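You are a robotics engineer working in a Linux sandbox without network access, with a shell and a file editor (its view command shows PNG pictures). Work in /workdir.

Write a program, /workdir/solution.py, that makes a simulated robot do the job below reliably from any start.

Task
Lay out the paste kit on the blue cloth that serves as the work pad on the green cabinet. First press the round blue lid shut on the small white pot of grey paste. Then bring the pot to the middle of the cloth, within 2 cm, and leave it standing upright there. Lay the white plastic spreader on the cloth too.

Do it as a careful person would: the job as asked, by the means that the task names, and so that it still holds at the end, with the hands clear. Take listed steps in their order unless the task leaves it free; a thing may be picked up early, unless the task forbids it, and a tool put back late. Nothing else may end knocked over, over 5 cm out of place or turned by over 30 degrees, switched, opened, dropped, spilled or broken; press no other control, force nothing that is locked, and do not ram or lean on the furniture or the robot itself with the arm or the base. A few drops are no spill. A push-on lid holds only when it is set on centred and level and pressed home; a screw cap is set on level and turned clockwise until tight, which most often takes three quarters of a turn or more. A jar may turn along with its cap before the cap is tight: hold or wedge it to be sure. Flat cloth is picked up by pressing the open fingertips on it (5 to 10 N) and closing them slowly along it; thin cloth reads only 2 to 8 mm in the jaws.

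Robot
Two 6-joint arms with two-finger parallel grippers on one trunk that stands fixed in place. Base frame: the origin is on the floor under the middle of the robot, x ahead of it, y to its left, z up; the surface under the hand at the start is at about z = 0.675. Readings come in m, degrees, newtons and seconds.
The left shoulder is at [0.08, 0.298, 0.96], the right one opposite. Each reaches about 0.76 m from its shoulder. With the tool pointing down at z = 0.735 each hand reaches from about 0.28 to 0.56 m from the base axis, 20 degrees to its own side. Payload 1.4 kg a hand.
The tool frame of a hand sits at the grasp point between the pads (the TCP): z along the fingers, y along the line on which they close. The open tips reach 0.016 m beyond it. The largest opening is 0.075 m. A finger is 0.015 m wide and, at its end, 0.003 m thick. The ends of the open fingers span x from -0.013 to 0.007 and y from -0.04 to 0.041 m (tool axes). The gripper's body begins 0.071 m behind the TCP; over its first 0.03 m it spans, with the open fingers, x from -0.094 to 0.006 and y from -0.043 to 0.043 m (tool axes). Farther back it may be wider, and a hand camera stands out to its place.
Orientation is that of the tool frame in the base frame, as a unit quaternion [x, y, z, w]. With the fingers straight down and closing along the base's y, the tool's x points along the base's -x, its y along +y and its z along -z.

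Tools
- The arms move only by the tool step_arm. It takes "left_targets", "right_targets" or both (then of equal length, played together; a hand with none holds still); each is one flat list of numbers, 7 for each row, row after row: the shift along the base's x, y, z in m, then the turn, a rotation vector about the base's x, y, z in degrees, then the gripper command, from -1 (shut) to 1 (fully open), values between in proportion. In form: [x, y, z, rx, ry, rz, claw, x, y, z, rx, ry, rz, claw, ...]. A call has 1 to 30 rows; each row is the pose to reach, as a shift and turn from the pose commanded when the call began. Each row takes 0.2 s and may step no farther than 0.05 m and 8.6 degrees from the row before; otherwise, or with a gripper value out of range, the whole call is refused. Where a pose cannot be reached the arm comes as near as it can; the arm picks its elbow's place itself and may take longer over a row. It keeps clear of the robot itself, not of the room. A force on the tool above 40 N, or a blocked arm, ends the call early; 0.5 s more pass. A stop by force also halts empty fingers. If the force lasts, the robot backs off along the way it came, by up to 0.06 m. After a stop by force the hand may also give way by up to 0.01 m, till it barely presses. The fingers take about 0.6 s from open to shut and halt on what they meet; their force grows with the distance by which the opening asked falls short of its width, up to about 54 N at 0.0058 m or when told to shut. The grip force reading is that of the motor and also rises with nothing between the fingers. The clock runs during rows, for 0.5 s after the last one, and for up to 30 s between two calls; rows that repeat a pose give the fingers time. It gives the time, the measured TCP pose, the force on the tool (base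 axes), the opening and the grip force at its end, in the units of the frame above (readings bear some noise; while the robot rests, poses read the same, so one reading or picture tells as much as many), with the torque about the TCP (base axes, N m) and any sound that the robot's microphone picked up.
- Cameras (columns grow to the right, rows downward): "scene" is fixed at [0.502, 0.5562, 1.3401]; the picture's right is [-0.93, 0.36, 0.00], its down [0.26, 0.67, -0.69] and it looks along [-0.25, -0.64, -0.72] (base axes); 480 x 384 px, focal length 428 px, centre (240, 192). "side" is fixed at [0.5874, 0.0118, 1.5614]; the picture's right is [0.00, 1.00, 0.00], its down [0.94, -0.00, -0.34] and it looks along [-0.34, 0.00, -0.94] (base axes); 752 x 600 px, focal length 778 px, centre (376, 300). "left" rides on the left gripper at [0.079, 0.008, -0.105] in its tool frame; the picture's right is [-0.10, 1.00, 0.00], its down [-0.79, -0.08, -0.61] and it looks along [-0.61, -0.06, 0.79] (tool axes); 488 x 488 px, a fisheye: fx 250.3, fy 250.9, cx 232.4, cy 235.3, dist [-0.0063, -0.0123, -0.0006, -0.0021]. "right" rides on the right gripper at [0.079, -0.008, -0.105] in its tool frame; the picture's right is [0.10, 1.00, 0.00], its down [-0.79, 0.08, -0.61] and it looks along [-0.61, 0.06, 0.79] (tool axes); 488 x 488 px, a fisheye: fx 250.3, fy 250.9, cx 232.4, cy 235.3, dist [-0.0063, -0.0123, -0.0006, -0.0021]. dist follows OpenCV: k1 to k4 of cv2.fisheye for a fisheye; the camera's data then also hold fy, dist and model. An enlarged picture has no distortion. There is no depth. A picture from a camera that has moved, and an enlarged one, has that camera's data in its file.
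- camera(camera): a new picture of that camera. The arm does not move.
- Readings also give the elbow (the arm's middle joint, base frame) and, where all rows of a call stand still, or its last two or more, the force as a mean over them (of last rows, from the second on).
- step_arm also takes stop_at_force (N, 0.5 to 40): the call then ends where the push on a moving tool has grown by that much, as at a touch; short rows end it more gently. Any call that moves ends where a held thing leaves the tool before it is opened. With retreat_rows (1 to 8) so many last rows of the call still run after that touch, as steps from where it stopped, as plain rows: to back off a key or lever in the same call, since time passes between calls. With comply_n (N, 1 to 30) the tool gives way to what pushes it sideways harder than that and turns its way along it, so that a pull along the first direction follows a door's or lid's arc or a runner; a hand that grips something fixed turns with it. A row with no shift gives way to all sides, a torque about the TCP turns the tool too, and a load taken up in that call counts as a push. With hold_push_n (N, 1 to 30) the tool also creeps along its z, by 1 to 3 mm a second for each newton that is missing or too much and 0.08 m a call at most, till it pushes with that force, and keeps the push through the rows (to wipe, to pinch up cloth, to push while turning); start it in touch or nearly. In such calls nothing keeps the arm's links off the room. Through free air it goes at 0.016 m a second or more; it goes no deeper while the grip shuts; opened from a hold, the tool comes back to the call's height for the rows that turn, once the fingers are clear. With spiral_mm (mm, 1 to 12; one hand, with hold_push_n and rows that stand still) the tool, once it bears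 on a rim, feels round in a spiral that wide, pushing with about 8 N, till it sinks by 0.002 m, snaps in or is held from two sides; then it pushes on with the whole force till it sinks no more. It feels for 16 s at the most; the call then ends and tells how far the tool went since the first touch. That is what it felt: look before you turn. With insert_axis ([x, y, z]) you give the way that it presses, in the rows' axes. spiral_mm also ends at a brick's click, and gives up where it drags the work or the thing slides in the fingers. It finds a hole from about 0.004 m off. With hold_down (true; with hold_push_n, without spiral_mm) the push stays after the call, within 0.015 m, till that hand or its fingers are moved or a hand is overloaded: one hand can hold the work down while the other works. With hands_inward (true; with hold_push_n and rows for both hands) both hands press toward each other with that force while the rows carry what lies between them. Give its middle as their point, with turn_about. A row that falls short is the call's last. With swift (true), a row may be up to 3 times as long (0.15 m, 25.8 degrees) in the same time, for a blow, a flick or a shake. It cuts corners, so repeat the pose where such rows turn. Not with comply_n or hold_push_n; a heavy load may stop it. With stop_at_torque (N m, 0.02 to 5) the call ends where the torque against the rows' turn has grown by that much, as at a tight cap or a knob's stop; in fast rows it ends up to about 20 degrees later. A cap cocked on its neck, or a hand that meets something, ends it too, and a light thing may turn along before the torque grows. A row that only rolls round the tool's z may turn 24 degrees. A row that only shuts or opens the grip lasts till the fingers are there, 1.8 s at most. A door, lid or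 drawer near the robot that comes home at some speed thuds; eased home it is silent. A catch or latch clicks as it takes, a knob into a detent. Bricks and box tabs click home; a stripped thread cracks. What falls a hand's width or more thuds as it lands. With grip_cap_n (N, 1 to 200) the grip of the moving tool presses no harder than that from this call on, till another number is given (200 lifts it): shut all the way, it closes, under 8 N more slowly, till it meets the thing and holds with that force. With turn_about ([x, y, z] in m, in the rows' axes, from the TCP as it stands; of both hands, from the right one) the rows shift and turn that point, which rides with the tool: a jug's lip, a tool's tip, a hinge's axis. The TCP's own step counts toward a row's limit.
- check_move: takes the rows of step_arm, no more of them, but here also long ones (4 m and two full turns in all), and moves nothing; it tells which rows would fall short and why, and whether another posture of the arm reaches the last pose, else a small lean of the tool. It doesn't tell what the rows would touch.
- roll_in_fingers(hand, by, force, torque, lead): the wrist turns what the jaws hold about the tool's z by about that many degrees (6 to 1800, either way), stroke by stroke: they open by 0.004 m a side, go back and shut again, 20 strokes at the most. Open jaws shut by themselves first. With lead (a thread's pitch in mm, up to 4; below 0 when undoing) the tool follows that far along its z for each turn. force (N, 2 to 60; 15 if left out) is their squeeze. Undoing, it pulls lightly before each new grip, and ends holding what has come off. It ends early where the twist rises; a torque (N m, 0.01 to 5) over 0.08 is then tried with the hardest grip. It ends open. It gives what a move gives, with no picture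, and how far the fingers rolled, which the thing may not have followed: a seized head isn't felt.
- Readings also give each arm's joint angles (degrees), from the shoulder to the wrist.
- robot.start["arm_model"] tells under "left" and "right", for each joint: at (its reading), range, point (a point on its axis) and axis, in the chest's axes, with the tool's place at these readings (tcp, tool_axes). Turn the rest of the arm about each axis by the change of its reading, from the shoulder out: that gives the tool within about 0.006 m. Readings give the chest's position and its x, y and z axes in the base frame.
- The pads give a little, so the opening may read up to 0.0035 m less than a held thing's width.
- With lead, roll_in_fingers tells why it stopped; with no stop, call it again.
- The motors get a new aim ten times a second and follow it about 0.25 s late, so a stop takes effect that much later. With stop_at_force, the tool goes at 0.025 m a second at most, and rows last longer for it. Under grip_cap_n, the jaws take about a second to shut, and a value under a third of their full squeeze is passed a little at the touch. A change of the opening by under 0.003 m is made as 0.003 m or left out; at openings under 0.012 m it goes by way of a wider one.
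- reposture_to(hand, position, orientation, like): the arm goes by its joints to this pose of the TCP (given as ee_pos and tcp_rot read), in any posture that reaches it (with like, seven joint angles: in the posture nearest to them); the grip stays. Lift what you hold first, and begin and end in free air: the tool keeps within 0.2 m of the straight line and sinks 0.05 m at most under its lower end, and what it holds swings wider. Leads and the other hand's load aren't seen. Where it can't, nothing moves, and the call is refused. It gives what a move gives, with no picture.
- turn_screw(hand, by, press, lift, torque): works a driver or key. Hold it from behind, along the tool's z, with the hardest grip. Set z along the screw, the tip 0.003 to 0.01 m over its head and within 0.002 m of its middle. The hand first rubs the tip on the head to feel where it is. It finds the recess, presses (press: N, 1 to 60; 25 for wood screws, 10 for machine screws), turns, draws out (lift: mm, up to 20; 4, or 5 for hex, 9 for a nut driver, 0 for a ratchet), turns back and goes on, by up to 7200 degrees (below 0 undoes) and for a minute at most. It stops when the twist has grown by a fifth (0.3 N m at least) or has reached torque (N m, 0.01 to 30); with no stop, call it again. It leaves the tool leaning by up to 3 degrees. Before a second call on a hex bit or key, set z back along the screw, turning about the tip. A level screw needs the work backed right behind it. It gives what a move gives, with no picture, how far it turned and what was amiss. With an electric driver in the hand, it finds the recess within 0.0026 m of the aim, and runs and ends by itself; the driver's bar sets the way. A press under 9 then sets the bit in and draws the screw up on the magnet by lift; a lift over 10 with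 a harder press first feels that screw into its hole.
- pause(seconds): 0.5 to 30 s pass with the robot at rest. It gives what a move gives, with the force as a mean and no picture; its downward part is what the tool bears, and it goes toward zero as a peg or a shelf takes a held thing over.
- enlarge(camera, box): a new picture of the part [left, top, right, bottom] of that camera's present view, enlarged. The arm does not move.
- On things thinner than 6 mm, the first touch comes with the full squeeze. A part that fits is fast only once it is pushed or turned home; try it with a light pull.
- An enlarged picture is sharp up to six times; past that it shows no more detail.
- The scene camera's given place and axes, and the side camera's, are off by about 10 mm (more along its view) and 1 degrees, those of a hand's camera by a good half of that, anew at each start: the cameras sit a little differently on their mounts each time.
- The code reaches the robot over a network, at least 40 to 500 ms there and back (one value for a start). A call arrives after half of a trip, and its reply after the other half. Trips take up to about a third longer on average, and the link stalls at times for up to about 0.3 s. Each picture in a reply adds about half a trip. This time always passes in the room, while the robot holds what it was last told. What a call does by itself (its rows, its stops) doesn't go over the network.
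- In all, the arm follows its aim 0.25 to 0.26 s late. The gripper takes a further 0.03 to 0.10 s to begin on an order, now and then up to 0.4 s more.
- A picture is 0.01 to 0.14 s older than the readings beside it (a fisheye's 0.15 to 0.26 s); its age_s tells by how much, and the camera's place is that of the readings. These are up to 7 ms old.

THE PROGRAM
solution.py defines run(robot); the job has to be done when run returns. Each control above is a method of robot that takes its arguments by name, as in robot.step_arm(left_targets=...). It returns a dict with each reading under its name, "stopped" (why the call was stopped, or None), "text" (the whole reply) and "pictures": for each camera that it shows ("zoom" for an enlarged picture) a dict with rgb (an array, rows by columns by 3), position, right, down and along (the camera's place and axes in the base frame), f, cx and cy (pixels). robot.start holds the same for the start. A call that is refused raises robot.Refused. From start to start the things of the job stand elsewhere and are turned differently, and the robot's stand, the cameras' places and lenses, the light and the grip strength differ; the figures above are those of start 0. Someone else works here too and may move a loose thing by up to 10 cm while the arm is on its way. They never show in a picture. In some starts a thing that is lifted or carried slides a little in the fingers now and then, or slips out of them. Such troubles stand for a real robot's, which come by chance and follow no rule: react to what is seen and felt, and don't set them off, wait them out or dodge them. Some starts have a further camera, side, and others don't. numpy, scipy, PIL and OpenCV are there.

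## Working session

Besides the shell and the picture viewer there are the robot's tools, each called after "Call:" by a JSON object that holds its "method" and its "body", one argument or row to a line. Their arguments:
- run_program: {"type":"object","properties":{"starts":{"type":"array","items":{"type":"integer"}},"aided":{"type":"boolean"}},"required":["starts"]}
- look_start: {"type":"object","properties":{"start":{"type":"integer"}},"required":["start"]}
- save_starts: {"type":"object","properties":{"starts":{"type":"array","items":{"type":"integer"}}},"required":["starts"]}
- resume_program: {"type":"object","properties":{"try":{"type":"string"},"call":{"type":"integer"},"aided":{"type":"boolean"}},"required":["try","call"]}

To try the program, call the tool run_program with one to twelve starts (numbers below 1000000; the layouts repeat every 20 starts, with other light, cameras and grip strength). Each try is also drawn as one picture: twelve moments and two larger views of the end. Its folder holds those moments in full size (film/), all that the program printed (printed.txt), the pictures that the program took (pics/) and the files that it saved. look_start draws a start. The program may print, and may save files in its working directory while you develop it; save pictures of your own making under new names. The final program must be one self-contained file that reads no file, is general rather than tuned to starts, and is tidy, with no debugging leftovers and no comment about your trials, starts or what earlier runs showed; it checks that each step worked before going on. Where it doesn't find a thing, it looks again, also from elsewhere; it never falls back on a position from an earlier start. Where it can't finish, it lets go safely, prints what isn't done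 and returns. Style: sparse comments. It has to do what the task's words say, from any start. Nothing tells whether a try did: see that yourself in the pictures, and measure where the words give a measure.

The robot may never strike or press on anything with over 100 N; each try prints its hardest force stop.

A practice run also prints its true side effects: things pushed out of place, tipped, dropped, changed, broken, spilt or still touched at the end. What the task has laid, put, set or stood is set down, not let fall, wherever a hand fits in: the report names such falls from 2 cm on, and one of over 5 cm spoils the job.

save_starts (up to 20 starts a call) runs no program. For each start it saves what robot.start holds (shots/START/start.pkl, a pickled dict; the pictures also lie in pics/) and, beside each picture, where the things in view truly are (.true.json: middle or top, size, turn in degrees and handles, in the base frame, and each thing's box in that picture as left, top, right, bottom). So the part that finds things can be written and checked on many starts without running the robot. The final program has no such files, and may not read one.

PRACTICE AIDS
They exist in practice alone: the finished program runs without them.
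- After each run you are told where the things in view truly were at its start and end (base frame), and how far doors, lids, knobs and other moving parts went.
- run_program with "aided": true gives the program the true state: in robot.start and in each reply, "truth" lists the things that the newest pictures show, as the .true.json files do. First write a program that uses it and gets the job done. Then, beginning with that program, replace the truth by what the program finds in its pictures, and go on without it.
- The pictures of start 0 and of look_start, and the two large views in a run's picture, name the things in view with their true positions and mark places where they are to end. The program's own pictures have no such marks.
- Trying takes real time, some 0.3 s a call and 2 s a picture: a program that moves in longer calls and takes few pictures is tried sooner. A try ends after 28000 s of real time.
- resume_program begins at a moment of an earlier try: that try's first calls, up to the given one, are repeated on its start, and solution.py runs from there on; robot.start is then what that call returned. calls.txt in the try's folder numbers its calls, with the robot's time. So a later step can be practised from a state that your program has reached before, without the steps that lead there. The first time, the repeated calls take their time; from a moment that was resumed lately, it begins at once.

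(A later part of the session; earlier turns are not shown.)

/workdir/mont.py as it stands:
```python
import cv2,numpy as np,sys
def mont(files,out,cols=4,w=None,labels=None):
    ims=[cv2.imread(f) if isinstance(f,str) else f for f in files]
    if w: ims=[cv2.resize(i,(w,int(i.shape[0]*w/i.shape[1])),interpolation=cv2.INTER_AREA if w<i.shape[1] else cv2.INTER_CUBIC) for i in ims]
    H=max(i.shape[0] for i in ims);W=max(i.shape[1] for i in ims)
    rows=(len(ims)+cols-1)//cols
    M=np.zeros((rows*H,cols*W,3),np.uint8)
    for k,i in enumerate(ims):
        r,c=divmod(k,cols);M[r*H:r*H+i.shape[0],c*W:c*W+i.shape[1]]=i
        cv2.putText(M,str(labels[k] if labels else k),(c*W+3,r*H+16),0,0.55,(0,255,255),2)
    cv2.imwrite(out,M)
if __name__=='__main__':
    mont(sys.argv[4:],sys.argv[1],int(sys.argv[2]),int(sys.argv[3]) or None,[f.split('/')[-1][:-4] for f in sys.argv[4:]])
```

View /workdir/v/all_scene.png

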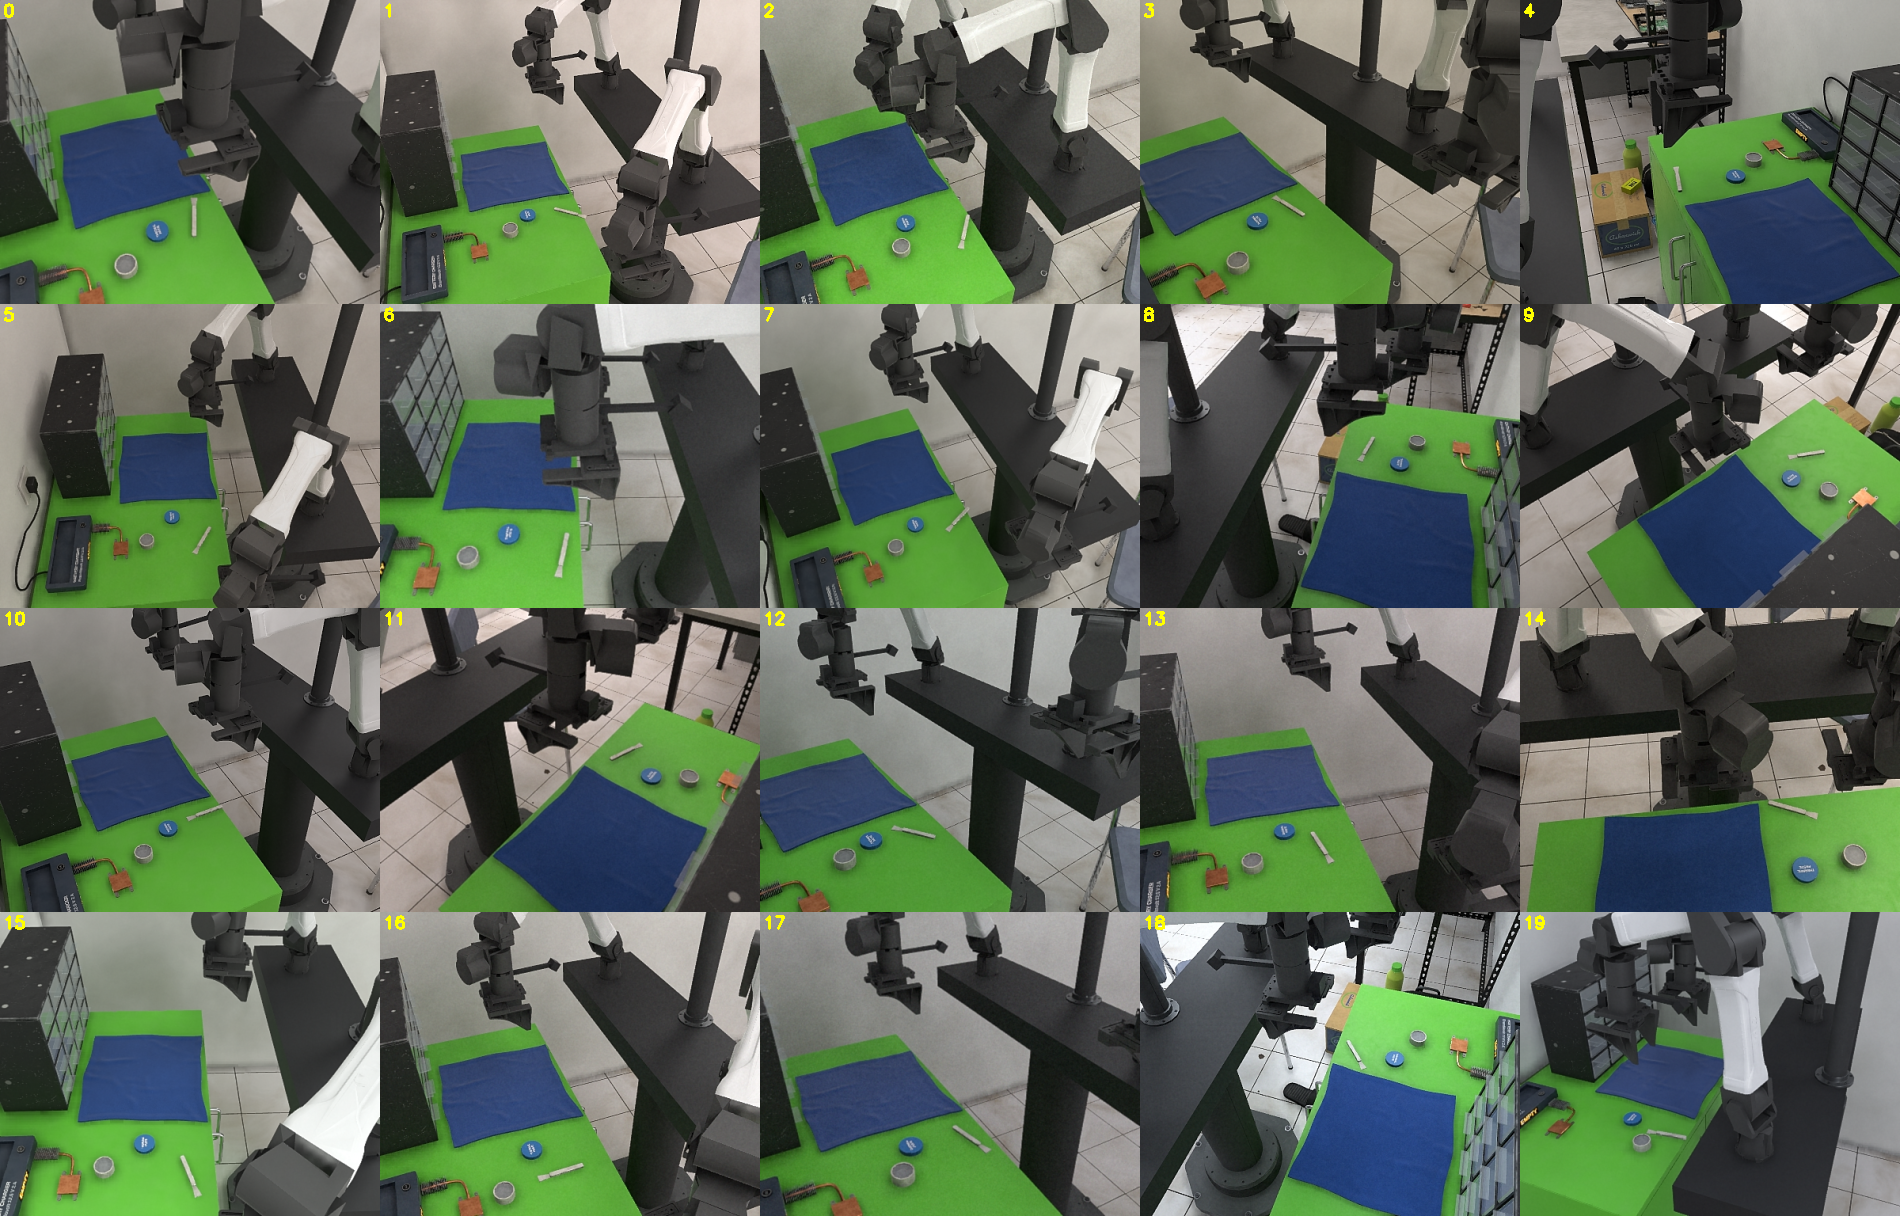

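View /workdir/v/all_side.png

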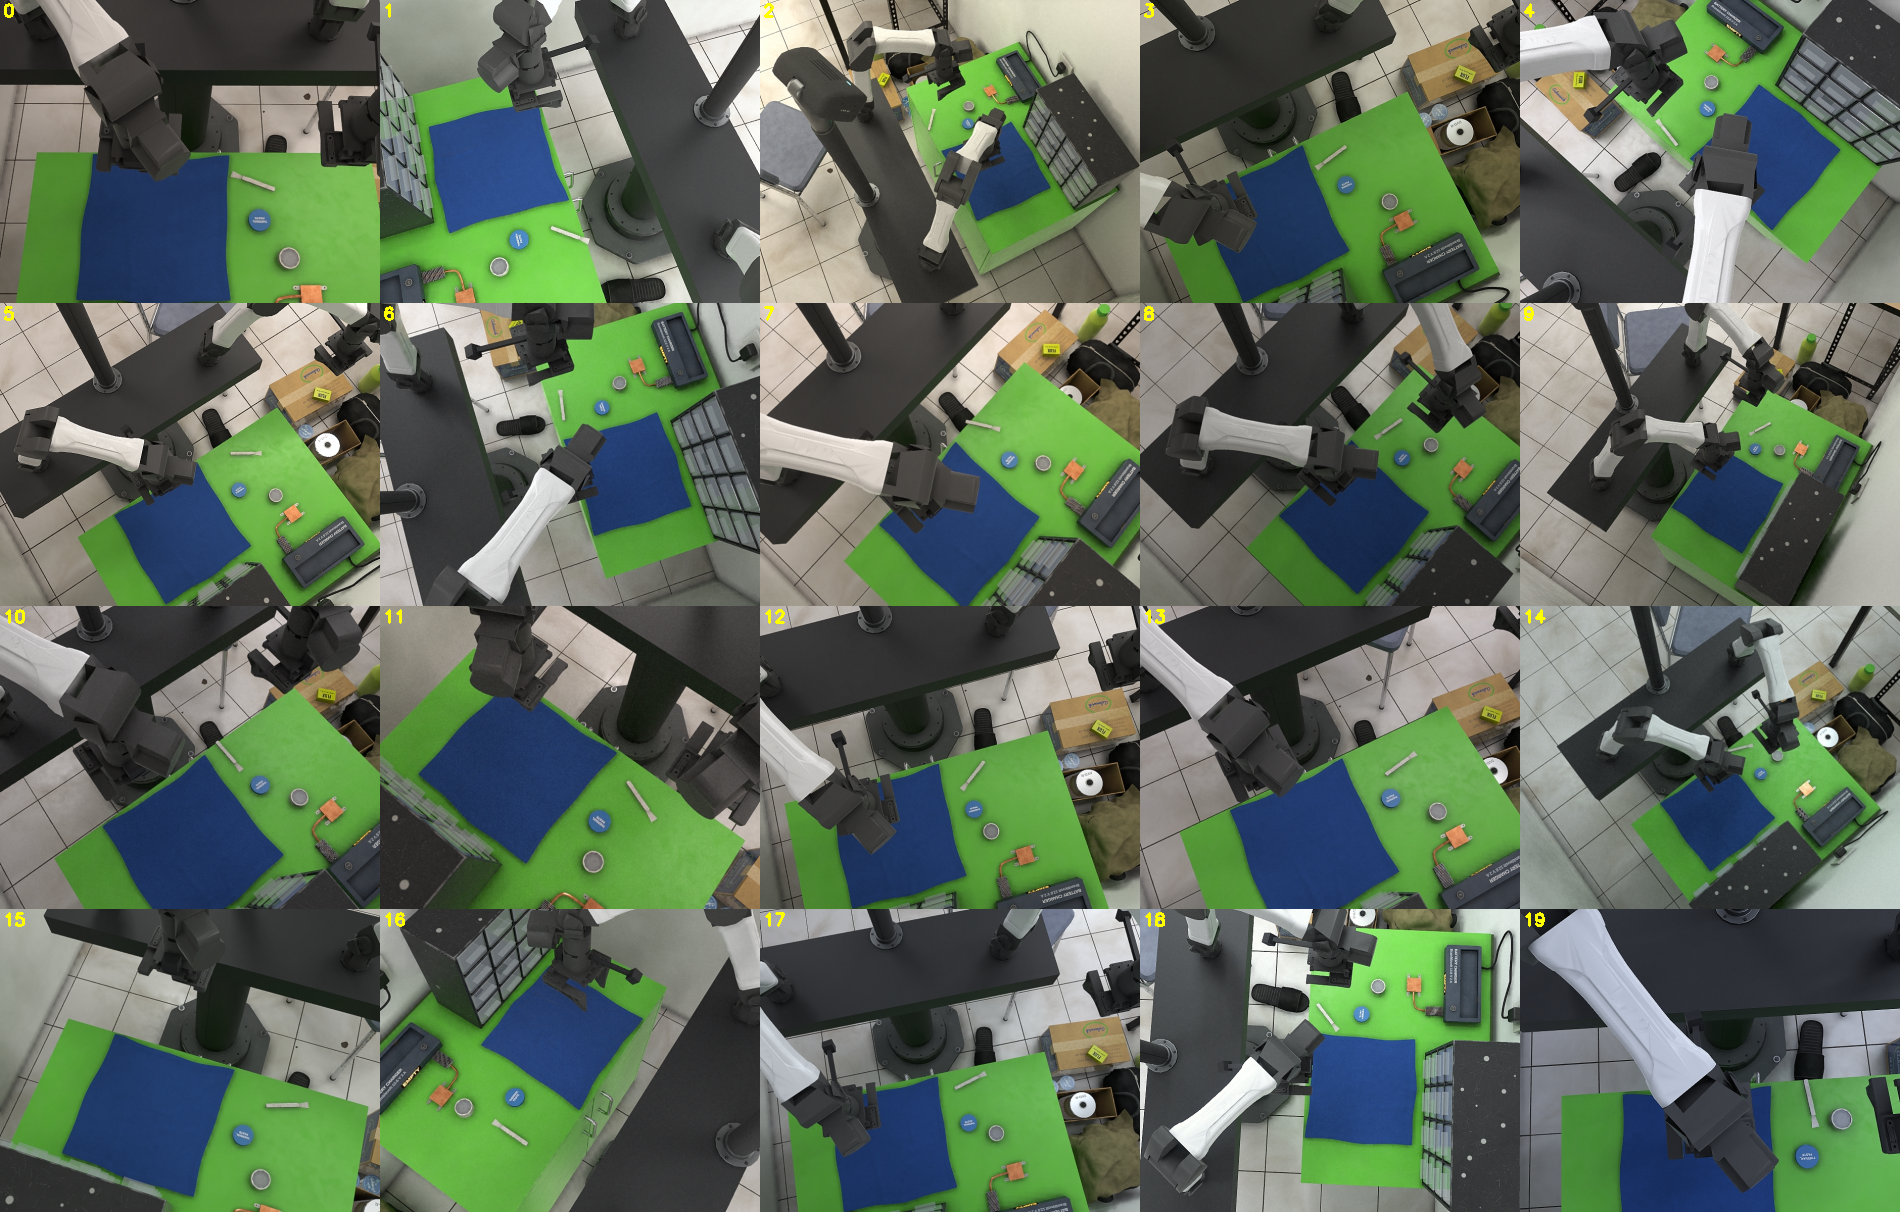

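View /workdir/v/all_left.png

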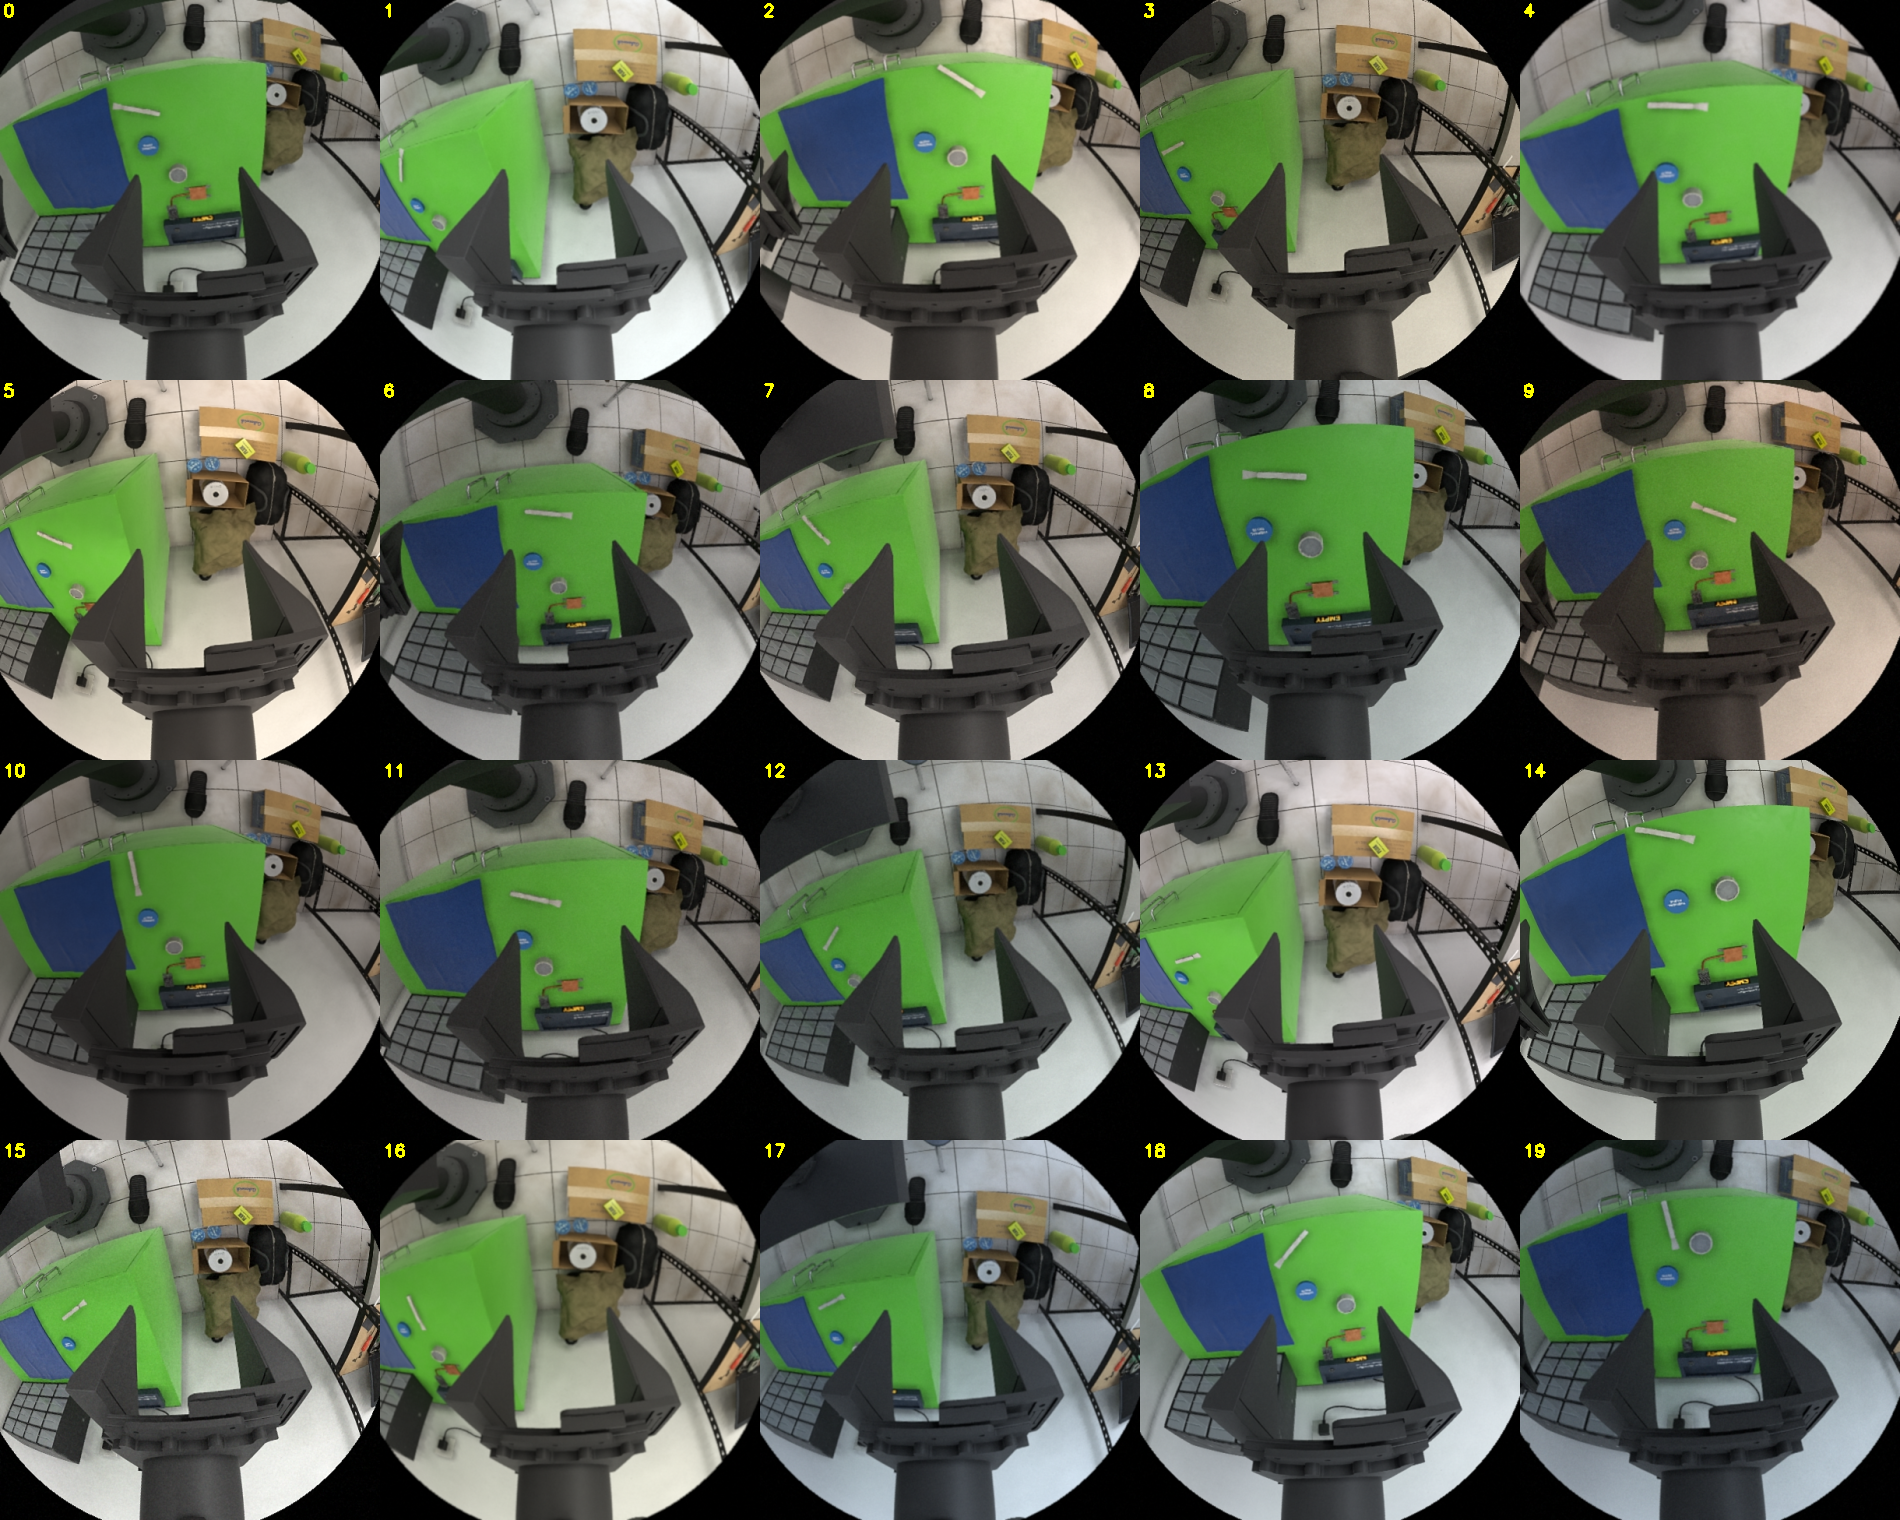

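```bash
cd /workdir; cat > kin.py <<'E'
import numpy as np, pickle
from scipy.spatial.transform import Rotation as Rot
from scipy.optimize import least_squares
class Kin:
    def __init__(s,m,chest):
        k=[i for i,a in enumerate(m['axis']) if np.linalg.norm(a)>0.5]
        s.k=k
        s.at=np.radians(np.array(m['at'])[k]); s.rng=np.radians(np.array(m['range'])[k])
        s.pt=np.array(m['point'])[k]+chest; s.ax=np.array(m['axis'])[k]; s.ax/=np.linalg.norm(s.ax,axis=1)[:,None]
        s.p=np.array(m['tcp'])+chest; s.R=Rot.from_matrix(np.array(m['tool_axes']).T).as_matrix()
    def fk(s,q):
        Rs=Rot.from_rotvec(s.ax*(q-s.at)[:,None]).as_matrix()
        p,R=s.p,s.R
        for i in range(5,-1,-1):
            p=s.pt[i]+Rs[i]@(p-s.pt[i]);R=Rs[i]@R
        return p,R
    def ik(s,p,R,q0=None):
        def f(q):
            a,B=s.fk(q);return np.r_[a-p,0.2*Rot.from_matrix(B@R.T).as_rotvec()]
        r=least_squares(f,np.clip(s.at if q0 is None else q0,s.rng[:,0]+1e-3,s.rng[:,1]-1e-3),bounds=(s.rng[:,0],s.rng[:,1]))
        return r.x,np.linalg.norm(r.fun)
def tool(yaw,tilt):
    return (Rot.from_euler('z',yaw,degrees=True)*Rot.from_euler('y',180-tilt,degrees=True)).as_matrix()
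if __name__=='__main__':
    np.set_printoptions(precision=3,suppress=True)
    d=pickle.load(open('shots/0/start.pkl','rb'))
    K=Kin(d['arm_model']['left'],np.array(d['chest position']))
    for s in range(1,20,3):
        e=pickle.load(open(f'shots/{s}/start.pkl','rb'))
        p,R=K.fk(np.radians(np.array(e['left_joint angles'])[K.k]))
        print(p-e['left_ee_pos'],np.degrees((Rot.from_matrix(R)*Rot.from_quat(e['left_tcp_rot']).inv()).as_rotvec()))
    for tilt in (0,10,20,30,35,40):
        for r in (0.22,0.26,0.3,0.4,0.45,0.48,0.5,0.53,0.56,0.58,0.6,0.62,0.64):
            q,e=K.ik(np.array([0.06+r,0.3,0.69]),tool(0,tilt))
            if e<0.01: print(tilt,r,np.degrees(q).round(0),round(e,4))
E
python3 kin.py
```

```text
[-0.  0.  0.] [-0.02   0.034  0.079]
[-0.  0. -0.] [-0.006  0.104  0.111]
[-0. -0.  0.] [ 0.058 -0.074 -0.018]
[ 0. -0.  0.] [-0.028 -0.031  0.011]
[ 0. -0.  0.] [-0.074  0.02  -0.049]
[-0. -0. -0.] [-0.023  0.05  -0.03 ]
[-0.  0. -0.] [0.055 0.112 0.023]
0 0.22 [ -0.  38. 137.   5.  90.  -0.] 0.0
0 0.26 [ -0.  42. 127.  12.  90.  -0.] 0.0
0 0.3 [ -0.  46. 116.  18.  90.  -0.] 0.0
0 0.4 [-0. 60. 83. 37. 90. -0.] 0.0
0 0.45 [-0. 71. 60. 49. 90. -0.] 0.0
0 0.48 [-0. 82. 38. 60. 90. -0.] 0.0
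0 0.5 [-0. 93. 14. 72. 90. -0.] 0.0054
10 0.22 [ -0.  34. 147. -11.  90.  -0.] 0.0
10 0.26 [ -0.  37. 138.  -4.  90.  -0.] 0.0
10 0.3 [ -0.  40. 127.   2.  90.  -0.] 0.0
10 0.4 [-0. 53. 98. 19. 90. -0.] 0.0
10 0.45 [-0. 61. 80. 29. 90. -0.] 0.0
10 0.48 [-0. 67. 67. 36. 90. -0.] 0.0
10 0.5 [-0. 73. 56. 42. 90. -0.] 0.0
10 0.53 [-0. 86. 28. 56. 90. -0.] 0.0
20 0.22 [ -0.  33. 157. -30.  90.  -0.] 0.0
20 0.26 [ -0.  34. 148. -22.  90.  -0.] 0.0
20 0.3 [ -0.  37. 138. -15.  90.  -0.] 0.0
20 0.4 [ -0.  48. 111.   1.  90.  -0.] 0.0
20 0.45 [-0. 55. 96. 10. 90. -0.] 0.0
20 0.48 [-0. 59. 85. 16. 90. -0.] 0.0
20 0.5 [-0. 63. 77. 20. 90. -0.] 0.0
20 0.53 [-0. 70. 63. 28. 90. -0.] 0.0
20 0.56 [-0. 79. 43. 38. 90. -0.] 0.0
20 0.58 [-0. 93. 14. 52. 90. -0.] 0.0024
30 0.22 [ -0.  38. 166. -54.  90.  -0.] 0.0
30 0.26 [ -0.  37. 157. -44.  90.  -0.] 0.0
30 0.3 [ -0.  38. 148. -35.  90.  -0.] 0.0
30 0.4 [ -0.  45. 123. -18.  90.  -0.] 0.0
30 0.45 [ -0.  51. 108.  -9.  90.  -0.] 0.0
30 0.48 [-0. 55. 99. -4. 90. -0.] 0.0
30 0.5 [-0. 58. 92.  0. 90. -0.] 0.0
30 0.53 [-0. 63. 81.  6. 90. -0.] 0.0
30 0.56 [-0. 69. 68. 13. 90. -0.] 0.0
30 0.58 [-0. 74. 57. 19. 90. -0.] 0.0
30 0.6 [-0. 80. 43. 27. 90. -0.] 0.0
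30 0.62 [-0. 95. 14. 41. 90. -0.] 0.0021
35 0.22 [ -0.  44. 169. -69.  90.  -0.] 0.0
35 0.26 [ -0.  40. 161. -56.  90.  -0.] 0.0
35 0.3 [ -0.  39. 152. -46.  90.  -0.] 0.0
35 0.4 [ -0.  45. 127. -27.  90.  -0.] 0.0
35 0.45 [ -0.  50. 114. -19.  90.  -0.] 0.0
35 0.48 [ -0.  53. 105. -13.  90.  -0.] 0.0
35 0.5 [ -0.  56.  99. -10.  90.  -0.] 0.0
35 0.53 [-0. 60. 88. -4. 90. -0.] 0.0
35 0.56 [-0. 66. 76.  3. 90. -0.] 0.0
35 0.58 [-0. 70. 67.  8. 90. -0.] 0.0
35 0.6 [-0. 75. 57. 14. 90. -0.] 0.0
35 0.62 [-0. 82. 42. 21. 90. -0.] 0.0
35 0.64 [-0. 95. 14. 35. 90. -0.] 0.0029
40 0.22 [ -0.  54. 172. -86.  90.  -0.] 0.0
40 0.26 [ -0.  46. 164. -70.  90.  -0.] 0.0
40 0.3 [ -0.  43. 156. -58.  90.  -0.] 0.0
40 0.4 [ -0.  46. 132. -38.  90.  -0.] 0.0
40 0.45 [ -0.  50. 119. -29.  90.  -0.] 0.0
40 0.48 [ -0.  53. 110. -23.  90.  -0.] 0.0
40 0.5 [ -0.  55. 104. -19.  90.  -0.] 0.0
40 0.53 [ -0.  59.  94. -14.  90.  -0.] 0.0
40 0.56 [-0. 64. 84. -7. 90. -0.] 0.0
40 0.58 [-0. 67. 76. -3. 90. -0.] 0.0
40 0.6 [-0. 72. 66.  2. 90. -0.] 0.0
40 0.62 [-0. 77. 55.  8. 90. -0.] 0.0
40 0.64 [-0. 84. 40. 16. 90. -0.] 0.0
```

```bash
cd /workdir; cat > exlib.py <<'E'
import numpy as np, pickle, cv2, time
from scipy.spatial.transform import Rotation as Rot
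np.set_printoptions(precision=4,suppress=True,linewidth=160)
def tool(yaw,tilt):
    return (Rot.from_euler('z',yaw,degrees=True)*Rot.from_euler('y',180-tilt,degrees=True)).as_matrix()
class Ex:
    def __init__(s,robot):
        s.robot=robot; s.r=robot.start; s.log=[('start',robot.start)]; s.claw={'left':1.0,'right':1.0}
        s.truth={}
        s.upd(robot.start)
    def upd(s,r):
        for t in (r.get('truth') or []): s.truth[t['name']]=t
    def pose(s,h): return np.array(s.r[h+'_ee_pos']),Rot.from_quat(s.r[h+'_tcp_rot']).as_matrix()
    def call(s,name,tag,**k):
        r=getattr(s.robot,name)(**k); s.log.append((tag,r)); s.upd(r)
        if 'left_ee_pos' in r: s.r=r
        return r
    def rel(s,h,d,rv=(0,0,0),claw=None,step=0.03,tag='',hold=0,**k):
        d=np.array(d,float);rv=np.array(rv,float)
        if claw is not None: s.claw[h]=claw
        n=int(min(30-hold,max(1,np.ceil(np.linalg.norm(d)/step),np.ceil(np.linalg.norm(rv)/6))))
        rows=[]
        for i in list(range(1,n+1))+[n]*hold: rows+=list(d*i/n)+list(rv*i/n)+[s.claw[h]]
        r=s.call('step_arm',tag,**{h+'_targets':[float(x) for x in rows]},**k)
        return r
    def go(s,h,p,R,tag='',**k):
        p0,R0=s.pose(h)
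        r=s.rel(h,np.array(p)-p0,Rot.from_matrix(R@R0.T).as_rotvec(degrees=True),tag=tag,**k)
        p1,R1=s.pose(h)
        print(tag,'t',r['time_s'],'err mm',(p1-p)*1000,'deg',Rot.from_matrix(R1@R.T).as_rotvec(degrees=True).round(2),'F',r[h+'_wrist_force'],r['stopped'],list(r['pictures']))
        return r
    def save(s): pickle.dump(s.log,open('log.pkl','wb'))
E
cat exlib.py > solution.py; cat >> solution.py <<'E'
def run(robot):
    e=Ex(robot)
    print(type(robot.start.get('truth')))
    lid=np.array(e.truth['paste pot lid']['centre']); pot=np.array(e.truth['thermal paste pot']['centre'])
    r=e.go('right',[0.30,-0.33,0.93],tool(-5,0),'park')
    print(r['text'])
    yaw=np.degrees(np.arctan2(lid[1]-0.3,lid[0]-0.06))
    for h in (0.15,0.08,0.04):
        for k in range(3):
            r=e.go('left',lid+[0,0,h],tool(yaw,15),f'lid{h}')
        r=e.call('camera','cam',camera='left')
        r=e.call('enlarge','zoom',camera='left',box=[140,120,340,320])
        print(r['text']); print({k:v for k,v in r['pictures']['zoom'].items() if k!='rgb'}, r['pictures']['zoom']['rgb'].shape)
    for c in (0.5,0.0,-0.5,-1):
        r=e.rel('left',[0,0,0],claw=c,tag=f'claw{c}')
        print(c,r['left_grip_width'],r['left_gripper_force'],r['time_s'])
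        r=e.call('camera','cam',camera='left')
    r=e.call('enlarge','zoom',camera='left',box=[140,120,340,320])
    r=e.rel('left',[0,0,0],claw=1)
    yaw=np.degrees(np.arctan2(pot[1]-0.3,pot[0]-0.06))
    for k in range(3):
        r=e.go('left',pot+[0,0,0.05],tool(yaw,15),f'pot')
    r=e.call('camera','cam',camera='left')
    r=e.call('enlarge','zoom',camera='left',box=[140,120,340,320])
    r=e.call('enlarge','zoom',camera='side',box=[440,320,640,560])
    e.save()
E
```

```text
(no output)
```

Call:
{"method": "run_program", "body": {
  "starts": [0],
  "aided": true
}}

```text
start 0: the program ran to its end; ended at 27 s after 32 calls; force stops 0; side effects: none; picture: runs/002_start0/film.png
truly, at the start (base frame, m): thermal paste pot middle [0.523, 0.227, 0.685], turned 37.0 degrees; microfibre cloth middle [0.451, -0.061, 0.678], its own corners [[0.286, 0.108, 0.678], [0.283, -0.215, 0.679], [0.606, -0.223, 0.678], [0.608, 0.1, 0.68]], 100% lying open; plastic paste spreader middle [0.35, 0.161, 0.678], turned 68.0 degrees; paste pot lid middle [0.44, 0.17, 0.68], turned -90.0 degrees; laptop processor middle [0.676, -0.092, 0.761], turned -90.0 degrees; top second small parts cabinet drawer middle [0.715, -0.092, 0.923], slid to 0.0 (shut 0.0, open 0.125); top left small parts cabinet drawer middle [0.715, 0.005, 0.923], slid to 0.0 (shut 0.0, open 0.125); second second small parts cabinet drawer middle [0.715, -0.092, 0.85], slid to 0.0 (shut 0.0, open 0.125); wireless card middle [0.681, 0.005, 0.761], turned -90.0 degrees; second left small parts cabinet drawer middle [0.715, 0.005, 0.85], slid to 0.0 (shut 0.0, open 0.125); top third small parts cabinet drawer middle [0.715, -0.189, 0.923], slid to 0.0 (shut 0.0, open 0.125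); second third small parts cabinet drawer middle [0.715, -0.189, 0.85], slid to 0.0 (shut 0.0, open 0.125); third second small parts cabinet drawer middle [0.715, -0.092, 0.777], slid to 0.0 (shut 0.0, open 0.125); third left small parts cabinet drawer middle [0.715, 0.005, 0.777], slid to 0.0 (shut 0.0, open 0.125); copper heat sink middle [0.635, 0.241, 0.68], turned -90.0 degrees; laptop processor middle [0.716, -0.092, 0.761], turned -90.0 degrees
truly, at the end (base frame, m): thermal paste pot middle [0.523, 0.227, 0.685], turned 37.0 degrees; microfibre cloth middle [0.451, -0.061, 0.678], its own corners [[0.286, 0.108, 0.678], [0.283, -0.215, 0.679], [0.606, -0.223, 0.678], [0.608, 0.1, 0.68]], 100% lying open; plastic paste spreader middle [0.35, 0.161, 0.678], turned 68.0 degrees; paste pot lid middle [0.44, 0.17, 0.68], turned -90.0 degrees; copper heat sink middle [0.635, 0.241, 0.68], turned -90.0 degrees; charge button middle [0.715, 0.195, 0.707], slid to -0.0 (shut 0.0, open 0.002); battery charger middle [0.747, 0.275, 0.69], turned -90.0 degrees; two-gigabyte memory module middle [0.717, 0.022, 0.688], turned 0.0 degrees; bottom left small parts cabinet drawer middle [0.715, 0.005, 0.704], slid to 0.0 (shut 0.0, open 0.125); third left small parts cabinet drawer middle [0.715, 0.005, 0.777], slid to 0.0 (shut 0.0, open 0.125); second left small parts cabinet drawer middle [0.715, 0.005, 0.85], slid to 0.0 (shut 0.0, open 0.125); battery charger cord middle [0.844, 0.308, 0.763]; top left small parts cabinet drawer middle [0.715, 0.005, 0.923], slid to 0.0 (shut 0.0, open 0.125); laptop processor middle [0.676, -0.092, 0.761], turned -90.0 degrees; bottom second small parts cabinet drawer middle [0.715, -0.092, 0.704], slid to 0.0 (shut 0.0, open 0.125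); third second small parts cabinet drawer middle [0.715, -0.092, 0.777], slid to 0.0 (shut 0.0, open 0.125)
truly, parts that move: top second small parts cabinet drawer slides from 0 (shut) to 125 (open) mm: 0 at the start, 0 to 0 on the way, 0 at the end; top left small parts cabinet drawer slides from 0 (shut) to 125 (open) mm: 0 at the start, 0 to 0 on the way, 0 at the end; second second small parts cabinet drawer slides from 0 (shut) to 125 (open) mm: 0 at the start, 0 to 0 on the way, 0 at the end; second left small parts cabinet drawer slides from 0 (shut) to 125 (open) mm: 0 at the start, 0 to 0 on the way, 0 at the end; top third small parts cabinet drawer slides from 0 (shut) to 125 (open) mm: 0 at the start, 0 to 0 on the way, 0 at the end; second third small parts cabinet drawer slides from 0 (shut) to 125 (open) mm: 0 at the start, 0 to 0 on the way, 0 at the end; third second small parts cabinet drawer slides from 0 (shut) to 125 (open) mm: 0 at the start, 0 to 0 on the way, 0 at the end; third left small parts cabinet drawer slides from 0 (shut) to 125 (open) mm: 0 at the start, 0 to 0 on the way, 0 at the end
2, 1.219]
right_ee_pos: [0.3019, -0.3291, 0.9284]
right_tcp_rot: [0.045, 0.999, 0.0, -0.002]
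right_wrist_force: [3.0, 0.9, 1.0]
right_ft_torque: [-0.01, -0.02, -0.08]
right_grip_width: 0.0751
right_gripper_force: 0.1
right_joint angles: [-6.6, 4.8, 0.0, 111.4, 64.0, 90.0, -1.5]
right_elbow: [0.1022, -0.305, 1.2229]
right joints allow a turn about the tool's z of: [120.0, -120.0]
chest position: [0.0, -0.0001, 0.9601]
chest axes: [[1.0, 0.0, 0.0], [0.0, 1.0, 0.0], [0.0, 0.0, 1.0]]
lid0.15 t 4.8 err mm [-2.1  1.   1.6] deg [-0.1   0.12  0.42] F [-6.6, 2.5, 1.4] None []
lid0.15 t 5.7 err mm [-0.4  0.1 -0.4] deg [-0.07  0.23  0.3 ] F [-7.9, 2.5, 0.2] None []
lid0.15 t 6.7 err mm [ 2.  -0.4 -0. ] deg [-0.09 -0.37 -0.28] F [-5.2, 1.7, 1.2] None []
2.12 times; it has an f, cx and cy of its own
{'position': array([0.3461, 0.2108, 0.9103]), 'right': array([0.4151, 0.9094, 0.0269]), 'down': array([ 0.5366, -0.2687,  0.7999]), 'along': array([ 0.7346, -0.3176, -0.5995]), 'f': 529.6, 'cx': 222.7, 'cy': 285.5, 'age_s': 0.204} (488, 488, 3)
lid0.08 t 8.7 err mm [ 3.6 -1.   4.4] deg [-0.18 -0.82 -0.16] F [-0.2, 0.6, 2.1] None []
lid0.08 t 9.7 err mm [-0.2  0.1 -1.8] deg [ 0.23  0.28 -0.14] F [-0.8, 0.1, 1.3] None []
lid0.08 t 10.6 err mm [-0.2  0.4 -1.6] deg [ 0.23  0.28 -0.14] F [-1.3, -0.8, 0.7] None []
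2.12 times; it has an f, cx and cy of its own
{'position': array([0.3447, 0.2114, 0.8398]), 'right': array([0.4139, 0.9099, 0.025 ]), 'down': array([ 0.547 , -0.2706,  0.7922]), 'along': array([ 0.7277, -0.3142, -0.6098]), 'f': 529.6, 'cx': 222.7, 'cy': 285.5, 'age_s': 0.221} (488, 488, 3)
lid0.04 t 12.4 err mm [ 1.6 -0.4  3.8] deg [-0.08 -0.26 -0.28] F [2.1, -0.4, 0.8] None []
lid0.04 t 13.4 err mm [-0.4 -0.3 -0.1] deg [ 0.03 -0.03  0.08] F [-0.3, 0.4, 1.7] None []
lid0.04 t 14.3 err mm [-0.5  0.1 -1.2] deg [ 0.02 -0.03  0.19] F [-0.7, 0.0, 1.2] None []
2.12 times; it has an f, cx and cy of its own
{'position': array([0.3439, 0.2105, 0.8001]), 'right': array([0.4085, 0.9125, 0.0242]), 'down': array([ 0.5456, -0.2653,  0.795 ]), 'along': array([ 0.7317, -0.3115, -0.6062]), 'f': 529.6, 'cx': 222.7, 'cy': 285.5, 'age_s': 0.224} (488, 488, 3)
0.5 0.0561 0.1 16.2
0.0 0.0381 0.0 17.7
-0.5 0.019 0.0 19.1
-1 0.0 41.8 20.6
pot t 24.2 err mm [-2.1 -0.4  1. ] deg [ 0.05  0.12 -0.18] F [-9.6, 1.0, 2.0] None []
pot t 25.1 err mm [-0.1 -0.5 -0.9] deg [ 0.05  0.12 -0.18] F [-5.1, 0.7, 1.0] None []
pot t 26.1 err mm [ 2.  -0.7 -0.1] deg [-0.11 -0.33 -0.08] F [3.3, -1.7, -0.6] None []
```

```bash
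cd /workdir; ls runs/002_start0 runs/002_start0/pics; head -40 runs/002_start0/printed.txt; cat runs/002_start0/calls.txt | head -20; python3 mont.py v/m.png 4 0 $(ls runs/002_start0/pics/*.png | grep -v 000_)
```

```text
runs/002_start0:
calls.txt
film
film.png
log.pkl
pics
printed.txt
solution.py

runs/002_start0/pics:
000_left.json
000_left.png
000_right.json
000_right.png
000_scene.json
000_scene.png
000_side.json
000_side.png
006_left.json
006_left.png
007_zoom.json
007_zoom.png
011_left.json
011_left.png
013_zoom.json
013_zoom.png
017_left.json
017_left.png
018_zoom.json
018_zoom.png
021_left.json
021_left.png
023_left.json
023_left.png
025_left.json
025_left.png
027_left.json
027_left.png
028_zoom.json
028_zoom.png
034_left.json
034_left.png
036_zoom.json
036_zoom.png
037_zoom.json
037_zoom.png
<class 'list'>
park t 2.5 err mm [ 1.9  0.9 -1.6] deg [ 0.01  0.23 -0.16] F [3.0, 0.9, 1.0] None []
time_s: 2.5
left_ee_pos: [0.3351, 0.2638, 0.979]
left_tcp_rot: [0.005, 1.0, -0.004, 0.001]
left_wrist_force: [-0.4, -1.4, -1.0]
left_ft_torque: [0.0, -0.01, 0.0]
left_grip_width: 0.0751
left_gripper_force: 0.1
left_joint angles: [6.4, 10.6, 0.0, 93.2, 76.0, 89.6, 5.7]
left_elbow: [0.1281, 0.292, 1.219]
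right_ee_pos: [0.3019, -0.3291, 0.9284]
right_tcp_rot: [0.045, 0.999, 0.0, -0.002]
right_wrist_force: [3.0, 0.9, 1.0]
right_ft_torque: [-0.01, -0.02, -0.08]
right_grip_width: 0.0751
right_gripper_force: 0.1
right_joint angles: [-6.6, 4.8, 0.0, 111.4, 64.0, 90.0, -1.5]
right_elbow: [0.1022, -0.305, 1.2229]
right joints allow a turn about the tool's z of: [120.0, -120.0]
chest position: [0.0, -0.0001, 0.9601]
chest axes: [[1.0, 0.0, 0.0], [0.0, 1.0, 0.0], [0.0, 0.0, 1.0]]
lid0.15 t 4.8 err mm [-2.1  1.   1.6] deg [-0.1   0.12  0.42] F [-6.6, 2.5, 1.4] None []
lid0.15 t 5.7 err mm [-0.4  0.1 -0.4] deg [-0.07  0.23  0.3 ] F [-7.9, 2.5, 0.2] None []
lid0.15 t 6.7 err mm [ 2.  -0.4 -0. ] deg [-0.09 -0.37 -0.28] F [-5.2, 1.7, 1.2] None []
2.12 times; it has an f, cx and cy of its own
{'position': array([0.3461, 0.2108, 0.9103]), 'right': array([0.4151, 0.9094, 0.0269]), 'down': array([ 0.5366, -0.2687,  0.7999]), 'along': array([ 0.7346, -0.3176, -0.5995]), 'f': 529.6, 'cx': 222.7, 'cy': 285.5, 'age_s': 0.204} (488, 488, 3)
lid0.08 t 8.7 err mm [ 3.6 -1.   4.4] deg [-0.18 -0.82 -0.16] F [-0.2, 0.6, 2.1] None []
lid0.08 t 9.7 err mm [-0.2  0.1 -1.8] deg [ 0.23  0.28 -0.14] F [-0.8, 0.1, 1.3] None []
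lid0.08 t 10.6 err mm [-0.2  0.4 -1.6] deg [ 0.23  0.28 -0.14] F [-1.3, -0.8, 0.7] None []
2.12 times; it has an f, cx and cy of its own
{'position': array([0.3447, 0.2114, 0.8398]), 'right': array([0.4139, 0.9099, 0.025 ]), 'down': array([ 0.547 , -0.2706,  0.7922]), 'along': array([ 0.7277, -0.3142, -0.6098]), 'f': 529.6, 'cx': 222.7, 'cy': 285.5, 'age_s': 0.221} (488, 488, 3)
lid0.04 t 12.4 err mm [ 1.6 -0.4  3.8] deg [-0.08 -0.26 -0.28] F [2.1, -0.4, 0.8] None []
lid0.04 t 13.4 err mm [-0.4 -0.3 -0.1] deg [ 0.03 -0.03  0.08] F [-0.3, 0.4, 1.7] None []
lid0.04 t 14.3 err mm [-0.5  0.1 -1.2] deg [ 0.02 -0.03  0.19] F [-0.7, 0.0, 1.2] None []
2.12 times; it has an f, cx and cy of its own
{'position': array([0.3439, 0.2105, 0.8001]), 'right': array([0.4085, 0.9125, 0.0242]), 'down': array([ 0.5456, -0.2653,  0.795 ]), 'along': array([ 0.7317, -0.3115, -0.6062]), 'f': 529.6, 'cx': 222.7, 'cy': 285.5, 'age_s': 0.224} (488, 488, 3)
0.5 0.0561 0.1 16.2
0.0 0.0381 0.0 17.7
-0.5 0.019 0.0 19.1
1 2.5 s step_arm
2 4.8 s step_arm
3 5.7 s step_arm
4 6.7 s step_arm
5 6.9 s camera
6 7.2 s enlarge
7 8.7 s step_arm
8 9.7 s step_arm
9 10.6 s step_arm
10 10.8 s camera
11 11.2 s enlarge
12 12.4 s step_arm
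13 13.4 s step_arm
14 14.3 s step_arm
15 14.5 s camera
16 14.9 s enlarge
17 16.2 s step_arm
18 16.4 s camera
19 17.7 s step_arm
20 17.9 s camera
```

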